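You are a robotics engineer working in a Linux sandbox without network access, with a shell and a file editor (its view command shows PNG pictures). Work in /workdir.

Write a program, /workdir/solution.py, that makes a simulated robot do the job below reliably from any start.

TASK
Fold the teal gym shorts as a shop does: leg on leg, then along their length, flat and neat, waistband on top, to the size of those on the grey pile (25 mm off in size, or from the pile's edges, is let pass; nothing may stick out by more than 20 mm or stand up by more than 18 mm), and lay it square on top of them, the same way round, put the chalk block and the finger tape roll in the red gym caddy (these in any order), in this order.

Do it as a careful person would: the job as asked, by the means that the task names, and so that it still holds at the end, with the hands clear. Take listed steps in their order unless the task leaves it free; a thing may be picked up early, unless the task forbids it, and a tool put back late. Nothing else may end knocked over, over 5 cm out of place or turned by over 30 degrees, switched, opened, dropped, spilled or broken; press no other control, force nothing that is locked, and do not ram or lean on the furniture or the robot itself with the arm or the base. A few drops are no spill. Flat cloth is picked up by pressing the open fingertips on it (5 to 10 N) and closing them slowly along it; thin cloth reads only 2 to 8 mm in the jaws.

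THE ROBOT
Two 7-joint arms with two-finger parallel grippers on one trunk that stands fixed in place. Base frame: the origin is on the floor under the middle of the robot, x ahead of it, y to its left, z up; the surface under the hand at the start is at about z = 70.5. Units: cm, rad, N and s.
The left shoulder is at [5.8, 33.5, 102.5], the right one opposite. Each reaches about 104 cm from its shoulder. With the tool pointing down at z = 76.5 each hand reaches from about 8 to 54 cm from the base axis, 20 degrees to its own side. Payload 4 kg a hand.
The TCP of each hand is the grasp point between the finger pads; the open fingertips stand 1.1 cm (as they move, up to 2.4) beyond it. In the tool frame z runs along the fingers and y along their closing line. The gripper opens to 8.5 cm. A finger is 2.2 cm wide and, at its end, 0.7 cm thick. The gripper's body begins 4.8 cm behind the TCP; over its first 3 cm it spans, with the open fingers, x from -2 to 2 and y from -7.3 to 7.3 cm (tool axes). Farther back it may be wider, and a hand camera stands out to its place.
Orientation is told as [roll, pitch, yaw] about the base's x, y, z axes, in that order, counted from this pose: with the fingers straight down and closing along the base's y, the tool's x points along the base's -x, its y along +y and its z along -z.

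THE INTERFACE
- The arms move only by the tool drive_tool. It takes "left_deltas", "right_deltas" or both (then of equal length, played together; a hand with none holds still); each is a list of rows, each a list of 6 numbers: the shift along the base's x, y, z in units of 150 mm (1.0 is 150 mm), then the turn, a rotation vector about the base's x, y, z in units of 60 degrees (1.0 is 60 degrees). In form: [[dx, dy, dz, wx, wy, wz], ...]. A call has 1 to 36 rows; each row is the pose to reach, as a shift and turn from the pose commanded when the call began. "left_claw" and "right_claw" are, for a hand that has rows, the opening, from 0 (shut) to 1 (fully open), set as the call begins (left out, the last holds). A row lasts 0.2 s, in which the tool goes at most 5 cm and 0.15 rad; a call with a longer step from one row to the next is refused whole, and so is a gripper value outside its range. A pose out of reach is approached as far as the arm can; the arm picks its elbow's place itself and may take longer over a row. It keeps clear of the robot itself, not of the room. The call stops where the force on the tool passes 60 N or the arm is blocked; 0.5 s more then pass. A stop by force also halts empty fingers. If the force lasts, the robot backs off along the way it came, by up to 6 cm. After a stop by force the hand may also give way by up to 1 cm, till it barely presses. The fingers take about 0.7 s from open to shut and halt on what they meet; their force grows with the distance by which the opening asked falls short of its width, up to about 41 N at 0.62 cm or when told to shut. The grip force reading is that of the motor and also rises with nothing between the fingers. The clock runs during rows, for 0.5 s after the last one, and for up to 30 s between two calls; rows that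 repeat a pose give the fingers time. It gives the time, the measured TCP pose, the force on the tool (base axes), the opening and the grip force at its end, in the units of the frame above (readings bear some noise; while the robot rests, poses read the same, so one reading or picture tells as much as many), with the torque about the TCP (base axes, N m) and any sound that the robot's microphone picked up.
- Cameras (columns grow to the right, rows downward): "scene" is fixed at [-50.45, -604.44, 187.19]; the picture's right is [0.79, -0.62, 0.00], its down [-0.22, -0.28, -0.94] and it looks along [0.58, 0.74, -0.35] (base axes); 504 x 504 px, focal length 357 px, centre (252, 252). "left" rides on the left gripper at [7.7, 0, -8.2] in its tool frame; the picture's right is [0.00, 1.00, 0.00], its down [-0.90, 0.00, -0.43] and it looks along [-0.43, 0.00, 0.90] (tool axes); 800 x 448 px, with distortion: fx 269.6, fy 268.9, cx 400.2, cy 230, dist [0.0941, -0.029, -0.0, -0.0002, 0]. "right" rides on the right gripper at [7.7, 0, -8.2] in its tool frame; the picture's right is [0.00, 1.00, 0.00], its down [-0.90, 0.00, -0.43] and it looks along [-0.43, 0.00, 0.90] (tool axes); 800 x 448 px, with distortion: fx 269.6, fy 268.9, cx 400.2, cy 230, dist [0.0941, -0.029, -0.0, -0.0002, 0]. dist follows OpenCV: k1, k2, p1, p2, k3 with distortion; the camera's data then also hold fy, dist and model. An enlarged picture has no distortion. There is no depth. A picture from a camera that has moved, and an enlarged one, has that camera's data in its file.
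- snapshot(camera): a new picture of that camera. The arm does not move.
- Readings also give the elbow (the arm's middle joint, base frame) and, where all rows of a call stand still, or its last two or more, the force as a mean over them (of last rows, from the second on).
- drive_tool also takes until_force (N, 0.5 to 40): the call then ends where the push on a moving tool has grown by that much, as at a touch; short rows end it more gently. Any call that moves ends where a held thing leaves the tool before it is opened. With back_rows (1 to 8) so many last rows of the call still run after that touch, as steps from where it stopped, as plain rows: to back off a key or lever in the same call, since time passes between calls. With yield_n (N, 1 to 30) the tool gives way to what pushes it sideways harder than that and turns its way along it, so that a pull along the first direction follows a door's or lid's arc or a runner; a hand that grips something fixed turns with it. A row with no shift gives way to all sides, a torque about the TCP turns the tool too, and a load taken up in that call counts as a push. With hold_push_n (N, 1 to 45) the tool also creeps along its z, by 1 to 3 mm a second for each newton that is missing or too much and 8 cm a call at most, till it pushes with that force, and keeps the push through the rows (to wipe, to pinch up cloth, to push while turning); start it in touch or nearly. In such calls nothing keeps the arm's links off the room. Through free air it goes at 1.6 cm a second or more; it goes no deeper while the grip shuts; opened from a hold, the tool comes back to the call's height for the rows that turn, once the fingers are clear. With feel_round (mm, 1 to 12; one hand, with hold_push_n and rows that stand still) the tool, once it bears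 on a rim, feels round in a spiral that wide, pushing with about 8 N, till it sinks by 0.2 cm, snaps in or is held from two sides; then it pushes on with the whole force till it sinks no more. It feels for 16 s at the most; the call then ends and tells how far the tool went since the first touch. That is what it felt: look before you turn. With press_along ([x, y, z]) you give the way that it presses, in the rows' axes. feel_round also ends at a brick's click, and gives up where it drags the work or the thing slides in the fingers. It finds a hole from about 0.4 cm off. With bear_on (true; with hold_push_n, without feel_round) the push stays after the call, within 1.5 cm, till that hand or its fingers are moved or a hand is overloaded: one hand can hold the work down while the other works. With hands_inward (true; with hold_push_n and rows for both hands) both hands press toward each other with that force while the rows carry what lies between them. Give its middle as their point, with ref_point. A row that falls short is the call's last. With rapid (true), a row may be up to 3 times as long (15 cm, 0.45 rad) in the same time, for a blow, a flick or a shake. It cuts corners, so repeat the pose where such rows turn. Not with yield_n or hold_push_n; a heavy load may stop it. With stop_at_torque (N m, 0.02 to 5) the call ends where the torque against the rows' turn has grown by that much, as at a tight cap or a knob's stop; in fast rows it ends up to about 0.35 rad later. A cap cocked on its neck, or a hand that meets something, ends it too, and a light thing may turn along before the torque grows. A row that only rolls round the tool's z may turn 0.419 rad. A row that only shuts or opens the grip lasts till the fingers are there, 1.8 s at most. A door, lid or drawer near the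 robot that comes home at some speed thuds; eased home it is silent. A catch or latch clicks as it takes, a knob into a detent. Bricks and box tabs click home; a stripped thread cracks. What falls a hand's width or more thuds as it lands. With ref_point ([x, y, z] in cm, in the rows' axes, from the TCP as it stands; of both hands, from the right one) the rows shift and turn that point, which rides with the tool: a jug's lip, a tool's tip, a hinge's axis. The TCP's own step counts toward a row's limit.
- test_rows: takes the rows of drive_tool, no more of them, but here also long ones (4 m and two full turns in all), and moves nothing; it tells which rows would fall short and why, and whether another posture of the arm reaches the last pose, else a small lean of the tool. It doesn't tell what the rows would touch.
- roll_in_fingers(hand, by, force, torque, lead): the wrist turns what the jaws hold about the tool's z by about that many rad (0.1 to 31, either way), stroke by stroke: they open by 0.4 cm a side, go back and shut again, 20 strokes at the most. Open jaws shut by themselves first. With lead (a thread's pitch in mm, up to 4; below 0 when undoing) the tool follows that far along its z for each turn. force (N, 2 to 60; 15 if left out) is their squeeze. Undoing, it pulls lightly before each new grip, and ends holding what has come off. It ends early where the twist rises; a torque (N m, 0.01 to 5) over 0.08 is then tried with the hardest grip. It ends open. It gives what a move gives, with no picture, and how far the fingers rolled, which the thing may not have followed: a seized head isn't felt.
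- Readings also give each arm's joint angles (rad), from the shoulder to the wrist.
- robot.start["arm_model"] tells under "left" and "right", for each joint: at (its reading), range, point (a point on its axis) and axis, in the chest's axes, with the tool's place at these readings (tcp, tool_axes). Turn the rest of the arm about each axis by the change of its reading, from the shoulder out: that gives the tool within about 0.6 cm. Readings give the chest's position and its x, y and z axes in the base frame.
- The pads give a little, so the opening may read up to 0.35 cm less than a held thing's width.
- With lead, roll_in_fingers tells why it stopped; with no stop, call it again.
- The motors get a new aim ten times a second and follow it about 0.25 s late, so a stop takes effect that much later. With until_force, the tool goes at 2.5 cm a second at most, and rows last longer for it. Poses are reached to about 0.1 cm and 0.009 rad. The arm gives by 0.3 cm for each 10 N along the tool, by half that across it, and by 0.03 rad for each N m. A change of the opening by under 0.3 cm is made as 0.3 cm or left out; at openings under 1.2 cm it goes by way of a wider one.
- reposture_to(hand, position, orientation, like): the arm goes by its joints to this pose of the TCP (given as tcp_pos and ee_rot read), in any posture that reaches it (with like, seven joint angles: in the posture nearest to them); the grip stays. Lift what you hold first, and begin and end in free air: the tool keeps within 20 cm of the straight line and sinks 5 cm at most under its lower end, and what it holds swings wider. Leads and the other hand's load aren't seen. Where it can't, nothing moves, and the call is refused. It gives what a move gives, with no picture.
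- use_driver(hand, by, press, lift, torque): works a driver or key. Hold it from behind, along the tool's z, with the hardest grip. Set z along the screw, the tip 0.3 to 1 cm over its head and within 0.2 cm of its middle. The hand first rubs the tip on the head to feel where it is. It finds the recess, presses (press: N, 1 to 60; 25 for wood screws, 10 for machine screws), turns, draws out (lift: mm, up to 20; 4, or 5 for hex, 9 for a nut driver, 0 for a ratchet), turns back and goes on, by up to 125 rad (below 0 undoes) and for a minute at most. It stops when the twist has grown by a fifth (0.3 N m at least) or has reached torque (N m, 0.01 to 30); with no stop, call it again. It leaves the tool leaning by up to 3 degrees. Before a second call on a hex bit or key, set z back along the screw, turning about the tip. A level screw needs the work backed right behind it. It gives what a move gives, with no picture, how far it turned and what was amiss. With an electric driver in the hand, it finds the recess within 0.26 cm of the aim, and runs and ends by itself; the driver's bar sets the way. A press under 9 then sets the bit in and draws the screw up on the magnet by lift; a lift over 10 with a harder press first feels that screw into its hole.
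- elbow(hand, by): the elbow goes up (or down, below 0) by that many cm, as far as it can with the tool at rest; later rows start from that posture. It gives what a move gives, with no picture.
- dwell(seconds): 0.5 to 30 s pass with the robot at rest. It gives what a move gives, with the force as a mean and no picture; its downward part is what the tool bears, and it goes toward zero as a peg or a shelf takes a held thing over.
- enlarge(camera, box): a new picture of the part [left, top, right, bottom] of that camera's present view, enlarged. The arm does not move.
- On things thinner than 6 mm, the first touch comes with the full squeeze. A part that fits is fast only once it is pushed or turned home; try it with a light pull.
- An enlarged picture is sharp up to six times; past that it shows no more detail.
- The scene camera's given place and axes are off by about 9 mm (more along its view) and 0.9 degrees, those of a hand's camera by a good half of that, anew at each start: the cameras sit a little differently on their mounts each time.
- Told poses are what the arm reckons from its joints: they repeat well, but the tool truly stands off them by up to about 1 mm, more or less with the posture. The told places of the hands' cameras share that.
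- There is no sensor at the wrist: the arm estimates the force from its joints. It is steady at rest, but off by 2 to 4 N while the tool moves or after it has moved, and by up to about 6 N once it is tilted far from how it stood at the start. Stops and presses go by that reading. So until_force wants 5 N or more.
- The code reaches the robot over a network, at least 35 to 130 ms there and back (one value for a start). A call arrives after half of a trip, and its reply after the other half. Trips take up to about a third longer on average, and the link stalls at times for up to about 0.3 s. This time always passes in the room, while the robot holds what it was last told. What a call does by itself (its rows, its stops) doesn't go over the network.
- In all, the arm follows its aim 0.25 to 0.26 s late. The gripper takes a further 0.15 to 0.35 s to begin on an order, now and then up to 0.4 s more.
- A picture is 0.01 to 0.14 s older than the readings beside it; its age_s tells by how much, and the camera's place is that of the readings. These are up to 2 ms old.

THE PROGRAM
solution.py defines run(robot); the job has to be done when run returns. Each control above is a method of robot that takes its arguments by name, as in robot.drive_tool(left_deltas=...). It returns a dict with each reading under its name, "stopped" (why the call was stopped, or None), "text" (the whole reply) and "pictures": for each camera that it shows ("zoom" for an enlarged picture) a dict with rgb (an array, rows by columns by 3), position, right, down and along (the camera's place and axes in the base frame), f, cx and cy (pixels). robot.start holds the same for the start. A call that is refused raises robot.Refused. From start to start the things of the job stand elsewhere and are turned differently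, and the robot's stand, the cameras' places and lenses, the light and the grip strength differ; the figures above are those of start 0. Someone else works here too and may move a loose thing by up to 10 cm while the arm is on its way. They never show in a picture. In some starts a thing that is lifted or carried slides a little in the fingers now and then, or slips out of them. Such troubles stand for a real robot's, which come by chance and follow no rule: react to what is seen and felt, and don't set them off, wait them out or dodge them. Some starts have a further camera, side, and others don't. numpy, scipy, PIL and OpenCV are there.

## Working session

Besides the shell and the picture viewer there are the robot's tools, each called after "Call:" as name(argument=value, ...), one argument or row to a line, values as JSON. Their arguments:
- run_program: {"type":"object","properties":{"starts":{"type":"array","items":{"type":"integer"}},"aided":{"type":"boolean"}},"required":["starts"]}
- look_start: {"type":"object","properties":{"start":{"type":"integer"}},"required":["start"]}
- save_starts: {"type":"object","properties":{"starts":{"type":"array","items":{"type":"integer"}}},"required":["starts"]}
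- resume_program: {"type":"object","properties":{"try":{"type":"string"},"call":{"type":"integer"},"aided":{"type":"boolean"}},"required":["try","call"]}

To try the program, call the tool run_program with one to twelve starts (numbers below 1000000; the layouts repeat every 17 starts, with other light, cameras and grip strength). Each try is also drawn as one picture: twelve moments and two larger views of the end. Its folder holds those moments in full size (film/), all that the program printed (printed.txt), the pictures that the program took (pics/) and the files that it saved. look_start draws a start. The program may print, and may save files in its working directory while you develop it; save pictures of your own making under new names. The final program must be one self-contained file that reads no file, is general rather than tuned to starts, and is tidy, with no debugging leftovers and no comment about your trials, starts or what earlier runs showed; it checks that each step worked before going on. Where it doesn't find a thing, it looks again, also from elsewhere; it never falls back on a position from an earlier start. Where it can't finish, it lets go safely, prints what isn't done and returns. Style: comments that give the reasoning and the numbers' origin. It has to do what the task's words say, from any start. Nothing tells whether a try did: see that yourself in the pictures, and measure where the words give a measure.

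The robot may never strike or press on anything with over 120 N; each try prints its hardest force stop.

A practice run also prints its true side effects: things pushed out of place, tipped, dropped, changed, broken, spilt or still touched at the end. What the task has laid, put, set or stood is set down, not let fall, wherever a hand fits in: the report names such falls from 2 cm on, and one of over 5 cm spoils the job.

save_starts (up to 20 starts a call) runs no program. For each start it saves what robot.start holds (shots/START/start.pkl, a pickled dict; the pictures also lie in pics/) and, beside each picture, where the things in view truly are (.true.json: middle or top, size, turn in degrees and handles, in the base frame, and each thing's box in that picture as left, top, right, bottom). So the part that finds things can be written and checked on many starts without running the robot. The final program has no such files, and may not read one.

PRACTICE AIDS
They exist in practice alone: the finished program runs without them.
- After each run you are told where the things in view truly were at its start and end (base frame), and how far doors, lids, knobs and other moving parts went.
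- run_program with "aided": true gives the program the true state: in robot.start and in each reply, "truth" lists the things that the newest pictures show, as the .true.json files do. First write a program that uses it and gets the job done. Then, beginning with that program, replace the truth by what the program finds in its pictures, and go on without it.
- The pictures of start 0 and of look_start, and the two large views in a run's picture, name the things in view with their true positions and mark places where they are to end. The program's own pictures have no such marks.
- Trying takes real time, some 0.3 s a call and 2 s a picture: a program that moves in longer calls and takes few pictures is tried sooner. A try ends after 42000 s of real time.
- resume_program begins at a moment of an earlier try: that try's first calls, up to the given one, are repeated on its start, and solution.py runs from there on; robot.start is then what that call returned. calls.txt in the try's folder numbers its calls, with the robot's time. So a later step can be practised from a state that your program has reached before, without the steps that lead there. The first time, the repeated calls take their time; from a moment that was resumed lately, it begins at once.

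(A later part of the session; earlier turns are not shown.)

Call:
run_program(
  starts=[1,2,3,4,5,6,7,8,10,11,29,30],
  aided=true,
)

```text
start 1: the program ran to its end; ended at 299 s after 180 calls; force stops 0; side effects: none; picture: runs/019_start1/film.png
truly, at the start (base frame, cm): teal gym shorts middle [45.5, -12.3, 74.0], its own corners (two of the hem, then the upper outer ends) [[50.4, -13.4, 70.6], [49.9, -1.6, 70.6], [38.8, -0.4, 71.0], [36.5, -15.2, 70.7]], the middle of its top edge [43.4, -4.6, 70.6], 18% lying open; chalk block middle [61.1, 36.4, 72.0], turned -104.0 degrees; red gym caddy top [62.3, 21.2, 70.9], turned -92.0 degrees; finger tape roll middle [60.8, 46.0, 71.7], turned -97.0 degrees; gym caddy middle [62.3, 21.2, 72.7], turned -92.0 degrees; folded gym shorts middle [37.2, 34.0, 73.3], turned -89.0 degrees; folded gym shorts middle [36.4, 33.8, 71.7], turned -91.0 degrees; linen tray middle [37.6, 34.5, 71.1], turned -90.0 degrees; coffee mill crank middle [54.0, -63.7, 90.3], turned to 0.0 degrees (shut 0.0, open 360.0); coffee pad middle [65.0, -47.5, 72.3], turned 0.0 degrees; coffee mill middle [54.0, -57.0, 78.8], turned -90.0 degrees; coffee pad middle [65.0, -47.5, 71.1], turned 0.0 degrees; coffee mill drawer middle [51.8, -57.0, 73.7], slid to 0.0 (shut 0.0, open 7.5); coffee dripper middle [75.7, -52.8, 86.4], turned 170.0 degrees
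truly, at the end (base frame, cm): teal gym shorts middle [35.4, 35.6, 75.1], its own corners (two of the hem, then the upper outer ends) [[40.2, 21.3, 74.2], [43.6, 21.5, 74.8], [50.4, 30.1, 75.3], [49.0, 33.7, 75.2]], the middle of its top edge [49.9, 48.8, 74.9], 30% lying open; chalk block middle [61.7, 17.2, 72.4], turned -90.0 degrees; red gym caddy top [62.3, 21.2, 70.9], turned -92.0 degrees; finger tape roll middle [62.0, 24.9, 72.1], turned -97.0 degrees; gym caddy middle [62.3, 21.2, 72.7], turned -92.0 degrees; folded gym shorts middle [37.2, 34.0, 73.3], turned -89.0 degrees; folded gym shorts middle [36.4, 33.8, 71.7], turned -91.0 degrees; linen tray middle [37.6, 34.5, 71.1], turned -90.0 degrees
truly, parts that move: coffee mill crank turns from 0 (shut) to 360 (open) degrees: 0 at the start, 0 to 0 on the way, 0 at the end; coffee mill drawer slides from 0 (shut) to 75 (open) mm: 0 at the start, 0 to 0 on the way, 0 at the end
Trying again: injected
The job is done.

start 2: the program ran to its end; ended at 236 s after 154 calls; force stops 0; side effects: none; picture: runs/019_start2/film.png
truly, at the start (base frame, cm): teal gym shorts middle [50.5, -12.3, 74.0], its own corners (two of the hem, then the upper outer ends) [[55.4, -13.4, 70.6], [54.9, -1.6, 70.6], [43.8, -0.4, 71.0], [41.5, -15.2, 70.7]], the middle of its top edge [48.4, -4.6, 70.6], 18% lying open; chalk block middle [68.6, 36.6, 72.0], turned -72.0 degrees; red gym caddy top [66.7, 22.4, 70.9], turned -89.0 degrees; finger tape roll middle [67.3, 45.8, 71.7], turned -69.0 degrees; folded gym shorts middle [41.0, 36.4, 73.3], turned -90.0 degrees; gym caddy middle [66.7, 22.4, 72.7], turned -89.0 degrees; coffee mill crank middle [59.0, -63.7, 90.3], turned to 0.0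 degrees (shut 0.0, open 360.0); coffee mill middle [59.0, -57.0, 78.8], turned -90.0 degrees; linen tray middle [41.4, 37.0, 71.1], turned -91.0 degrees; folded gym shorts middle [40.2, 36.3, 71.7], turned -92.0 degrees; coffee pad middle [70.0, -47.5, 72.3], turned 0.0 degrees; coffee mill drawer middle [56.8, -57.0, 73.7], slid to 0.0 (shut 0.0, open 7.5); coffee pad middle [70.0, -47.5, 71.1], turned 0.0 degrees
truly, at the end (base frame, cm): teal gym shorts middle [39.2, 38.3, 75.0], its own corners (two of the hem, then the upper outer ends) [[44.4, 23.9, 74.2], [49.0, 24.9, 75.1], [53.3, 31.6, 74.9], [52.3, 35.3, 75.8]], the middle of its top edge [53.9, 50.6, 74.6], 31% lying open; chalk block middle [66.4, 18.1, 72.4], turned -88.0 degrees; red gym caddy top [66.7, 22.4, 70.9], turned -89.0 degrees; finger tape roll middle [66.5, 25.6, 72.1], turned -70.0 degrees; gym caddy middle [66.7, 22.4, 72.7], turned -89.0 degrees; folded gym shorts middle [41.0, 36.5, 73.3], turned -90.0 degrees; folded gym shorts middle [40.2, 36.3, 71.7], turned -92.0 degrees; linen tray middle [41.4, 37.0, 71.1], turned -91.0 degrees
truly, parts that move: coffee mill crank turns from 0 (shut) to 360 (open) degrees: 0 at the start, 0 to 0 on the way, 0 at the end; coffee mill drawer slides from 0 (shut) to 75 (open) mm: 0 at the start, 0 to 0 on the way, 0 at the end
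The job is done.

start 3: the program ran to its end; ended at 283 s after 195 calls; force stops 0; side effects: none; picture: runs/019_start3/film.png
truly, at the start (base frame, cm): teal gym shorts middle [45.5, 2.7, 74.0], its own corners (two of the hem, then the upper outer ends) [[50.4, 1.6, 70.6], [49.9, 13.4, 70.6], [38.8, 14.6, 71.0], [36.5, -0.2, 70.7]], the middle of its top edge [43.4, 10.4, 70.6], 18% lying open; chalk block middle [64.7, 52.0, 72.0], turned -122.0 degrees; red gym caddy top [63.2, 36.5, 70.9], turned -90.0 degrees; finger tape roll middle [61.6, 62.8, 71.7], turned -107.0 degrees; gym caddy middle [63.2, 36.5, 72.7], turned -90.0 degrees; folded gym shorts middle [37.8, 47.5, 73.3], turned -90.0 degrees; folded gym shorts middle [37.0, 47.4, 71.7], turned -93.0 degrees; linen tray middle [38.2, 48.0, 71.1], turned -92.0 degrees
truly, at the end (base frame, cm): teal gym shorts middle [36.6, 49.0, 75.1], its own corners (two of the hem, then the upper outer ends) [[41.7, 34.7, 74.3], [45.4, 35.9, 74.5], [50.7, 43.3, 74.6], [49.5, 45.1, 76.3]], the middle of its top edge [51.0, 62.2, 74.7], 30% lying open; chalk block middle [63.1, 32.7, 72.4], turned -90.0 degrees; red gym caddy top [63.2, 36.5, 70.9], turned -90.0 degrees; finger tape roll middle [63.0, 40.0, 72.1], turned -107.0 degrees; gym caddy middle [63.2, 36.5, 72.7], turned -90.0 degrees; folded gym shorts middle [37.8, 47.5, 73.3], turned -90.0 degrees; folded gym shorts middle [37.0, 47.5, 71.7], turned -93.0 degrees; linen tray middle [38.2, 48.1, 71.1], turned -92.0 degrees
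truly, parts that move: coffee mill crank turns from 0 (shut) to 360 (open) degrees: 0 at the start, 0 to 0 on the way, 0 at the end; coffee mill drawer slides from 0 (shut) to 75 (open) mm: 0 at the start, 0 to 0 on the way, 0 at the end
Trying again: no corner of the shorts lies free
Trying again: an arm was stopped on its way (stopped in row 1 (left hand): the held thing left the tool; the commanded pose is now the measured one)
The job is done.

start 4: the program ran to its end; ended at 191 s after 127 calls; force stops 0; side effects: none; picture: runs/019_start4/film.png
truly, at the start (base frame, cm): teal gym shorts middle [55.5, -2.3, 74.0], its own corners (two of the hem, then the upper outer ends) [[60.4, -3.4, 70.6], [59.9, 8.4, 70.6], [48.8, 9.6, 71.0], [46.5, -5.2, 70.7]], the middle of its top edge [53.4, 5.4, 70.6], 18% lying open; chalk block middle [70.7, 43.8, 72.0], turned -81.0 degrees; red gym caddy top [72.3, 28.6, 70.9], turned -93.0 degrees; finger tape roll middle [72.4, 53.3, 71.7], turned -79.0 degrees; folded gym shorts middle [47.8, 43.5, 73.3], turned -89.0 degrees; folded gym shorts middle [47.0, 43.2, 71.7], turned -91.0 degrees; linen tray middle [48.2, 44.0, 71.1], turned -90.0 degrees
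truly, at the end (base frame, cm): teal gym shorts middle [49.8, -21.2, 72.1], its own corners (two of the hem, then the upper outer ends) [[31.2, -23.2, 72.2], [45.9, 1.9, 71.7], [44.2, -13.3, 71.0], [74.6, -19.3, 71.2]], the middle of its top edge [56.0, -15.4, 72.1], 37% lying open; chalk block middle [70.7, 43.8, 72.0], turned -81.0 degrees; red gym caddy top [72.3, 28.6, 70.9], turned -93.0 degrees; finger tape roll middle [72.4, 53.3, 71.7], turned -79.0 degrees; folded gym shorts middle [47.8, 43.5, 73.3], turned -89.0 degrees; folded gym shorts middle [47.0, 43.2, 71.7], turned -91.0 degrees; linen tray middle [48.2, 44.0, 71.1], turned -90.0 degrees
truly, parts that move: coffee mill crank turns from 0 (shut) to 360 (open) degrees: 0 at the start, 0 to 0 on the way, 0 at the end; coffee mill drawer slides from 0 (shut) to 75 (open) mm: 0 at the start, 0 to 0 on the way, 0 at the end
Trying again: injected
Trying again: the teal shorts are not in sight
Trying again: the teal shorts are not in sight
Trying again: the teal shorts are not in sight
Trying again: the teal shorts are not in sight
Trying again: the teal shorts are not in sight
Trying again: the teal shorts are not in sight
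Trying again: the teal shorts are not in sight
Trying again: the teal shorts are not in sight
Trying again: the teal shorts are not in sight
Not done: the shorts are not folded onto the pile (the shorts could not be folded).
Not done: the chalk block and the tape roll, which come after the shorts.

start 5: the program ran to its end; ended at 336 s after 219 calls; force stops 0; side effects: none; picture: runs/019_start5/film.png
truly, at the start (base frame, cm): teal gym shorts middle [50.5, -2.3, 74.0], its own corners (two of the hem, then the upper outer ends) [[55.4, -3.4, 70.6], [54.9, 8.4, 70.6], [43.8, 9.6, 71.0], [41.5, -5.2, 70.7]], the middle of its top edge [48.4, 5.4, 70.6], 18% lying open; chalk block middle [69.8, 45.3, 72.0], turned -108.0 degrees; red gym caddy top [67.9, 31.3, 70.9], turned -92.0 degrees; finger tape roll middle [68.5, 53.5, 71.7], turned -92.0 degrees; folded gym shorts middle [42.7, 41.4, 73.3], turned -93.0 degrees; gym caddy middle [67.9, 31.3, 72.7], turned -92.0 degrees; folded gym shorts middle [41.8, 41.8, 71.7], turned -96.0 degrees; linen tray middle [43.1, 41.9, 71.1], turned -95.0 degrees
truly, at the end (base frame, cm): teal gym shorts middle [41.4, 42.5, 75.0], its own corners (two of the hem, then the upper outer ends) [[47.4, 28.8, 74.3], [49.8, 29.1, 74.5], [57.0, 37.9, 74.4], [55.1, 39.1, 76.0]], the middle of its top edge [56.0, 56.2, 75.3], 31% lying open; chalk block middle [67.8, 27.7, 72.4], turned -92.0 degrees; red gym caddy top [67.9, 31.3, 70.9], turned -92.0 degrees; finger tape roll middle [68.1, 35.1, 72.1], turned -92.0 degrees; gym caddy middle [67.9, 31.3, 72.7], turned -92.0 degrees; folded gym shorts middle [42.8, 41.4, 73.3], turned -93.0 degrees; folded gym shorts middle [41.9, 41.8, 71.7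], turned -96.0 degrees; linen tray middle [43.2, 41.9, 71.1], turned -95.0 degrees
truly, parts that move: coffee mill crank turns from 0 (shut) to 360 (open) degrees: 0 at the start, 0 to 0 on the way, 0 at the end; coffee mill drawer slides from 0 (shut) to 75 (open) mm: 0 at the start, 0 to 0 on the way, 0 at the end
The job is done.

start 6: the program ran to its end; ended at 228 s after 168 calls; force stops 0; side effects: none; picture: runs/019_start6/film.png
truly, at the start (base frame, cm): teal gym shorts middle [45.5, -7.3, 74.0], its own corners (two of the hem, then the upper outer ends) [[50.4, -8.4, 70.6], [49.9, 3.4, 70.6], [38.8, 4.6, 71.0], [36.5, -10.2, 70.7]], the middle of its top edge [43.4, 0.4, 70.6], 18% lying open; chalk block middle [60.4, 41.7, 72.0], turned -59.0 degrees; red gym caddy top [62.3, 26.5, 70.9], turned -90.0 degrees; finger tape roll middle [62.9, 51.8, 71.7], turned -82.0 degrees; gym caddy middle [62.3, 26.5, 72.7], turned -90.0 degrees; folded gym shorts middle [37.4, 38.7, 73.3], turned -88.0 degrees; folded gym shorts middle [36.6, 38.5, 71.7], turned -90.0 degrees; linen tray middle [37.8, 39.2, 71.1], turned -89.0 degrees
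truly, at the end (base frame, cm): teal gym shorts middle [47.6, -23.2, 72.3], its own corners (two of the hem, then the upper outer ends) [[28.9, -23.6, 71.7], [38.3, -22.2, 70.6], [44.6, -5.3, 70.6], [73.1, -21.7, 71.4]], the middle of its top edge [57.1, -11.1, 70.9], 35% lying open; chalk block middle [60.4, 41.7, 72.0], turned -59.0 degrees; red gym caddy top [62.3, 26.5, 70.9], turned -90.0 degrees; finger tape roll middle [62.9, 51.8, 71.7], turned -82.0 degrees; folded gym shorts middle [37.4, 38.7, 73.3], turned -88.0 degrees; folded gym shorts middle [36.6, 38.5, 71.7], turned -90.0 degrees; linen tray middle [37.8, 39.2, 71.1], turned -89.0 degrees
truly, parts that move: coffee mill crank turns from 0 (shut) to 360 (open) degrees: 0 at the start, 0 to 0 on the way, 0 at the end; coffee mill drawer slides from 0 (shut) to 75 (open) mm: 0 at the start, 0 to 0 on the way, 0 at the end
Trying again: injected
Trying again: no corner of the shorts lies free
Trying again: no corner of the shorts lies free
Trying again: no corner of the shorts lies free
Trying again: no corner of the shorts lies free
Trying again: no corner of the shorts lies free
Trying again: no corner of the shorts lies free
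Trying again: no corner of the shorts lies free
Trying again: no corner of the shorts lies free
Trying again: no corner of the shorts lies free
Not done: the shorts are not folded onto the pile (the shorts could not be folded).
Not done: the chalk block and the tape roll, which come after the shorts.

start 7: the program ran to its end; ended at 303 s after 192 calls; force stops 0; side effects: none; picture: runs/019_start7/film.png
truly, at the start (base frame, cm): teal gym shorts middle [55.2, 4.5, 74.0], its own corners (two of the hem, then the upper outer ends) [[60.0, 3.5, 70.6], [59.3, 15.2, 70.6], [48.2, 16.2, 71.0], [46.2, 1.4, 70.7]], the middle of its top edge [52.9, 12.1, 70.6], 18% lying open; chalk block middle [71.1, 45.6, 72.0], turned -78.0 degrees; red gym caddy top [72.8, 31.7, 70.9], turned -92.0 degrees; finger tape roll middle [72.6, 53.3, 71.7], turned -94.0 degrees; folded gym shorts middle [48.9, 46.7, 73.3], turned -88.0 degrees; coffee mill crank middle [64.0, -53.7, 90.3], turned to 0.0 degrees (shut 0.0, open 360.0); coffee mill middle [64.0, -47.0, 78.8], turned -90.0 degrees; folded gym shorts middle [48.1, 46.5, 71.7], turned -91.0 degrees; coffee mill drawer middle [61.8, -47.0, 73.7], slid to 0.0 (shut 0.0, open 7.5); coffee pad middle [75.0, -37.5, 72.3], turned 0.0 degrees; linen tray middle [49.2, 47.2, 71.1], turned -89.0 degrees; coffee pad middle [75.0, -37.5, 71.1], turned 0.0 degrees
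truly, at the end (base frame, cm): teal gym shorts middle [46.7, 48.3, 75.2], its own corners (two of the hem, then the upper outer ends) [[53.7, 33.4, 74.3], [55.8, 35.8, 75.2], [62.0, 43.8, 74.6], [60.0, 45.1, 75.9]], the middle of its top edge [61.0, 62.0, 75.6], 30% lying open; chalk block middle [72.2, 27.3, 72.4], turned -90.0 degrees; red gym caddy top [72.8, 31.7, 70.9], turned -92.0 degrees; finger tape roll middle [72.7, 35.3, 72.1], turned -52.0 degrees; gym caddy middle [72.8, 31.7, 72.7], turned -92.0 degrees; folded gym shorts middle [48.9, 46.7, 73.3], turned -88.0 degrees; folded gym shorts middle [48.1, 46.5, 71.7], turned -91.0 degrees; linen tray middle [49.3, 47.2, 71.1], turned -89.0 degrees
truly, parts that move: coffee mill crank turns from 0 (shut) to 360 (open) degrees: 0 at the start, 0 to 0 on the way, 0 at the end; coffee mill drawer slides from 0 (shut) to 75 (open) mm: 0 at the start, 0 to 0 on the way, 0 at the end
Trying again: the chalk block has moved
Trying again: an arm was stopped on its way (stopped in row 5 (left hand): the held thing left the tool; the commanded pose is now the measured one)
The job is done.

start 8: the program ran to its end; ended at 352 s after 232 calls; force stops 0; side effects: none; picture: runs/019_start8/film.png
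truly, at the start (base frame, cm): teal gym shorts middle [45.5, -7.3, 74.0], its own corners (two of the hem, then the upper outer ends) [[50.4, -8.4, 70.6], [49.9, 3.4, 70.6], [38.8, 4.6, 71.0], [36.5, -10.2, 70.7]], the middle of its top edge [43.4, 0.4, 70.6], 18% lying open; chalk block middle [64.3, 42.4, 72.0], turned -98.0 degrees; red gym caddy top [60.3, 27.0, 70.9], turned -89.0 degrees; finger tape roll middle [61.5, 53.6, 71.7], turned -105.0 degrees; coffee pad middle [65.0, -42.5, 72.3], turned 0.0 degrees; coffee pad middle [65.0, -42.5, 71.1], turned 0.0 degrees; coffee mill middle [54.0, -52.0, 78.8], turned -90.0 degrees; coffee mill crank middle [54.0, -58.7, 90.3], turned to 0.0 degrees (shut 0.0, open 360.0); coffee mill drawer middle [51.8, -52.0, 73.7], slid to 0.0 (shut 0.0, open 7.5); coffee dripper middle [75.7, -47.8, 86.4], turned 170.0 degrees; folded gym shorts middle [36.2, 38.8, 73.3], turned -91.0 degrees; gym caddy middle [60.3, 27.0, 72.7], turned -89.0 degrees; folded gym shorts middle [35.4, 38.7, 71.7], turned -93.0 degrees; linen tray middle [36.6, 39.3, 71.1], turned -92.0 degrees; coffee carafe middle [75.4, -47.7, 76.3], turned 170.0 degrees
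truly, at the end (base frame, cm): teal gym shorts middle [60.6, -0.7, 71.2], its own corners (two of the hem, then the upper outer ends) [[38.0, 11.5, 70.9], [63.2, 16.2, 70.6], [75.9, -22.2, 71.8], [79.5, 6.7, 70.6]], the middle of its top edge [77.1, -12.0, 70.8], 54% lying open; chalk block middle [64.3, 42.4, 72.0], turned -98.0 degrees; red gym caddy top [60.3, 27.0, 70.9], turned -89.0 degrees; finger tape roll middle [61.5, 53.6, 71.7], turned -105.0 degrees; folded gym shorts middle [36.2, 38.8, 73.3], turned -91.0 degrees; folded gym shorts middle [35.4, 38.7, 71.7], turned -93.0 degrees; linen tray middle [36.6, 39.3, 71.1], turned -92.0 degrees
truly, parts that move: coffee mill crank turns from 0 (shut) to 360 (open) degrees: 0 at the start, 0 to 0 on the way, 0 at the end; coffee mill drawer slides from 0 (shut) to 75 (open) mm: 0 at the start, 0 to 0 on the way, 0 at the end
Trying again: the left hand does not hold the shorts
Trying again: the waist's second corner could not be taken
Trying again: no corner of the shorts lies free
Trying again: no corner of the shorts lies free
Trying again: no corner of the shorts lies free
Trying again: no corner of the shorts lies free
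Trying again: no corner of the shorts lies free
Not done: the shorts are not folded onto the pile (the shorts could not be folded).
Not done: the chalk block and the tape roll, which come after the shorts.

start 10: the program ran to its end; ended at 296 s after 183 calls; force stops 0; side effects: none; picture: runs/019_start10/film.png
truly, at the start (base frame, cm): teal gym shorts middle [50.5, -12.3, 74.0], its own corners (two of the hem, then the upper outer ends) [[55.4, -13.4, 70.6], [54.9, -1.6, 70.6], [43.8, -0.4, 71.0], [41.5, -15.2, 70.7]], the middle of its top edge [48.4, -4.6, 70.6], 18% lying open; chalk block middle [68.9, 34.5, 72.0], turned -77.0 degrees; red gym caddy top [67.3, 19.7, 70.9], turned -84.0 degrees; finger tape roll middle [63.6, 46.2, 71.7], turned -99.0 degrees; folded gym shorts middle [41.7, 34.9, 73.3], turned -88.0 degrees; folded gym shorts middle [40.9, 34.7, 71.7], turned -91.0 degrees; linen tray middle [42.0, 35.5, 71.1], turned -90.0 degrees; gym caddy middle [67.3, 19.7, 72.7], turned -84.0 degrees; coffee pad middle [70.0, -47.5, 72.3], turned 0.0 degrees; coffee pad middle [70.0, -47.5, 71.1], turned 0.0 degrees
truly, at the end (base frame, cm): teal gym shorts middle [59.4, -8.3, 71.9], its own corners (two of the hem, then the upper outer ends) [[33.5, -2.2, 71.5], [55.7, 13.4, 72.1], [66.7, -18.2, 70.6], [65.9, -26.1, 71.6]], the middle of its top edge [73.9, -27.8, 70.6], 56% lying open; chalk block middle [68.9, 34.5, 72.0], turned -77.0 degrees; red gym caddy top [67.6, 19.7, 70.9], turned -82.0 degrees; finger tape roll middle [63.6, 46.2, 71.7], turned -99.0 degrees; folded gym shorts middle [41.7, 34.9, 73.3], turned -88.0 degrees; folded gym shorts middle [40.9, 34.7, 71.7], turned -91.0 degrees;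 linen tray middle [42.0, 35.5, 71.1], turned -90.0 degrees
truly, parts that move: coffee mill drawer slides from 0 (shut) to 75 (open) mm: 0 at the start, 0 to 0 on the way, 0 at the end; coffee mill crank turns from 0 (shut) to 360 (open) degrees: 0 at the start, 0 to 0 on the way, 0 at the end
Trying again: the left hand does not hold the shorts
Trying again: no corner of the shorts lies free
Trying again: no corner of the shorts lies free
Trying again: no corner of the shorts lies free
Trying again: no corner of the shorts lies free
Trying again: no corner of the shorts lies free
Trying again: no corner of the shorts lies free
Trying again: no corner of the shorts lies free
Not done: the shorts are not folded onto the pile (the shorts could not be folded).
Not done: the chalk block and the tape roll, which come after the shorts.

start 11: the program ran to its end; ended at 456 s after 324 calls; force stops 0; side effects: none; picture: runs/019_start11/film.png
truly, at the start (base frame, cm): teal gym shorts middle [55.5, -12.3, 74.0], its own corners (two of the hem, then the upper outer ends) [[60.4, -13.4, 70.6], [59.9, -1.6, 70.6], [48.8, -0.4, 71.0], [46.5, -15.2, 70.7]], the middle of its top edge [53.4, -4.6, 70.6], 18% lying open; chalk block middle [71.3, 37.5, 72.0], turned -87.0 degrees; red gym caddy top [72.7, 23.0, 70.9], turned -87.0 degrees; finger tape roll middle [71.8, 45.0, 71.7], turned -99.0 degrees; folded gym shorts middle [47.8, 30.1, 73.3], turned -85.0 degrees; coffee mill crank middle [64.0, -63.7, 90.3], turned to 0.0 degrees (shut 0.0, open 360.0); folded gym shorts middle [47.0, 30.2, 71.7], turned -88.0 degrees; coffee mill middle [64.0, -57.0, 78.8], turned -90.0 degrees; coffee mill drawer middle [61.8, -57.0, 73.7], slid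 to 0.0 (shut 0.0, open 7.5); linen tray middle [48.1, 30.7, 71.1], turned -87.0 degrees
truly, at the end (base frame, cm): teal gym shorts middle [50.2, -30.6, 72.3], its own corners (two of the hem, then the upper outer ends) [[36.4, -20.1, 70.6], [54.5, -31.6, 72.8], [59.0, -30.6, 70.6], [38.5, -20.5, 72.7]], the middle of its top edge [47.4, -24.0, 70.8], 31% lying open; chalk block middle [71.3, 37.5, 72.0], turned -87.0 degrees; red gym caddy top [72.7, 23.0, 70.9], turned -87.0 degrees; finger tape roll middle [71.8, 45.0, 71.7], turned -99.0 degrees; folded gym shorts middle [47.8, 30.1, 73.3], turned -85.0 degrees; folded gym shorts middle [47.0, 30.2, 71.7], turned -88.0 degrees; linen tray middle [48.1, 30.7, 71.1], turned -87.0 degrees
truly, parts that move: coffee mill crank turns from 0 (shut) to 360 (open) degrees: 0 at the start, 0 to 0 on the way, 0 at the end; coffee mill drawer slides from 0 (shut) to 75 (open) mm: 0 at the start, 0 to 0 on the way, 0 at the end
Trying again: the waist's second corner could not be taken
Trying again: no corner of the shorts lies free
Trying again: no corner of the shorts lies free
Trying again: the waist's second corner could not be taken
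Trying again: the right hand does not hold the shorts
Trying again: the waist's second corner could not be taken
Trying again: no corner of the shorts lies free
Trying again: no corner of the shorts lies free
Trying again: no corner of the shorts lies free
Not done: the shorts are not folded onto the pile (the shorts could not be folded).
Not done: the chalk block and the tape roll, which come after the shorts.

start 29: the program ran to its end; ended at 230 s after 181 calls; force stops 0; side effects: none; picture: runs/019_start29/film.png
truly, at the start (base frame, cm): teal gym shorts middle [45.5, -2.3, 74.0], its own corners (two of the hem, then the upper outer ends) [[50.4, -3.4, 70.6], [49.9, 8.4, 70.6], [38.8, 9.6, 71.0], [36.5, -5.2, 70.7]], the middle of its top edge [43.4, 5.4, 70.6], 18% lying open; chalk block middle [62.7, 45.6, 72.0], turned -86.0 degrees; red gym caddy top [61.8, 29.2, 70.9], turned -99.0 degrees; finger tape roll middle [62.4, 55.2, 71.7], turned -89.0 degrees; coffee pad middle [65.0, -37.5, 72.3], turned 0.0 degrees; coffee pad middle [65.0, -37.5, 71.1], turned 0.0 degrees; gym caddy middle [61.8, 29.2, 72.7], turned -99.0 degrees; coffee mill crank middle [54.0, -53.7, 90.3], turned to 0.0 degrees (shut 0.0, open 360.0); coffee mill middle [54.0, -47.0, 78.8], turned -90.0 degrees; coffee dripper middle [75.7, -42.8, 86.4], turned 170.0 degrees; coffee mill drawer middle [51.8, -47.0, 73.7], slid to 0.0 (shut 0.0, open 7.5); folded gym shorts middle [36.7, 45.6, 73.3], turned -89.0 degrees; coffee carafe middle [75.4, -42.7, 76.3], turned 170.0 degrees; folded gym shorts middle [35.9, 45.4, 71.7], turned -91.0 degrees; linen tray middle [37.1, 46.2, 71.1], turned -90.0 degrees
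truly, at the end (base frame, cm): teal gym shorts middle [47.1, -21.0, 72.2], its own corners (two of the hem, then the upper outer ends) [[30.1, -26.3, 73.1], [41.8, 1.8, 70.7], [40.9, -13.0, 71.8], [72.6, -19.0, 71.1]], the middle of its top edge [53.8, -15.3, 71.9], 36% lying open; chalk block middle [62.7, 45.6, 72.0], turned -86.0 degrees; red gym caddy top [61.8, 29.2, 70.9], turned -99.0 degrees; finger tape roll middle [62.4, 55.2, 71.7], turned -89.0 degrees; folded gym shorts middle [36.7, 45.6, 73.3], turned -89.0 degrees; folded gym shorts middle [35.9, 45.4, 71.7], turned -91.0 degrees; linen tray middle [37.1, 46.2, 71.1], turned -90.0 degrees
truly, parts that move: coffee mill crank turns from 0 (shut) to 360 (open) degrees: 0 at the start, 0 to 0 on the way, 0 at the end; coffee mill drawer slides from 0 (shut) to 75 (open) mm: 0 at the start, 0 to 0 on the way, 0 at the end
Trying again: the waist's second corner does not hang free
Trying again: no corner of the shorts lies free
Trying again: no corner of the shorts lies free
Trying again: no corner of the shorts lies free
Trying again: no corner of the shorts lies free
Trying again: no corner of the shorts lies free
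Trying again: no corner of the shorts lies free
Trying again: no corner of the shorts lies free
Trying again: no corner of the shorts lies free
Trying again: no corner of the shorts lies free
Not done: the shorts are not folded onto the pile (the shorts could not be folded).
Not done: the chalk block and the tape roll, which come after the shorts.

start 30: the program ran to its end; ended at 256 s after 167 calls; force stops 0; side effects: none; picture: runs/019_start30/film.png
truly, at the start (base frame, cm): teal gym shorts middle [48.2, -12.4, 74.0], its own corners (two of the hem, then the upper outer ends) [[53.1, -13.4, 70.6], [52.5, -1.7, 70.6], [41.4, -0.5, 71.0], [39.3, -15.4, 70.7]], the middle of its top edge [46.1, -4.8, 70.6], 18% lying open; chalk block middle [69.7, 37.2, 72.0], turned -101.0 degrees; red gym caddy top [68.2, 21.5, 70.9], turned -90.0 degrees; finger tape roll middle [66.5, 45.4, 71.7], turned -77.0 degrees; folded gym shorts middle [42.4, 32.3, 73.3], turned -84.0 degrees; folded gym shorts middle [41.8, 32.4, 71.7], turned -87.0 degrees; linen tray middle [42.8, 32.9, 71.1], turned -85.0 degrees; gym caddy middle [68.2, 21.5, 72.7], turned -90.0 degrees
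truly, at the end (base frame, cm): teal gym shorts middle [40.7, 33.5, 75.2], its own corners (two of the hem, then the upper outer ends) [[48.5, 20.5, 74.3], [52.5, 22.1, 75.2], [55.4, 29.4, 74.9], [53.8, 32.4, 76.5]], the middle of its top edge [53.3, 47.9, 74.8], 30% lying open; chalk block middle [67.9, 17.3, 72.4], turned -90.0 degrees; red gym caddy top [68.2, 21.5, 70.9], turned -90.0 degrees; finger tape roll middle [67.8, 24.6, 72.1], turned -77.0 degrees; gym caddy middle [68.2, 21.5, 72.7], turned -90.0 degrees; folded gym shorts middle [42.5, 32.3, 73.3], turned -84.0 degrees; folded gym shorts middle [41.8, 32.5, 71.7], turned -87.0 degrees; linen tray middle [42.8, 32.9, 71.1], turned -85.0 degrees
truly, parts that move: coffee mill drawer slides from 0 (shut) to 75 (open) mm: 0 at the start, 0 to 0 on the way, 0 at the end; coffee mill crank turns from 0 (shut) to 360 (open) degrees: 0 at the start, 0 to 0 on the way, 0 at the end
The job is done.
```

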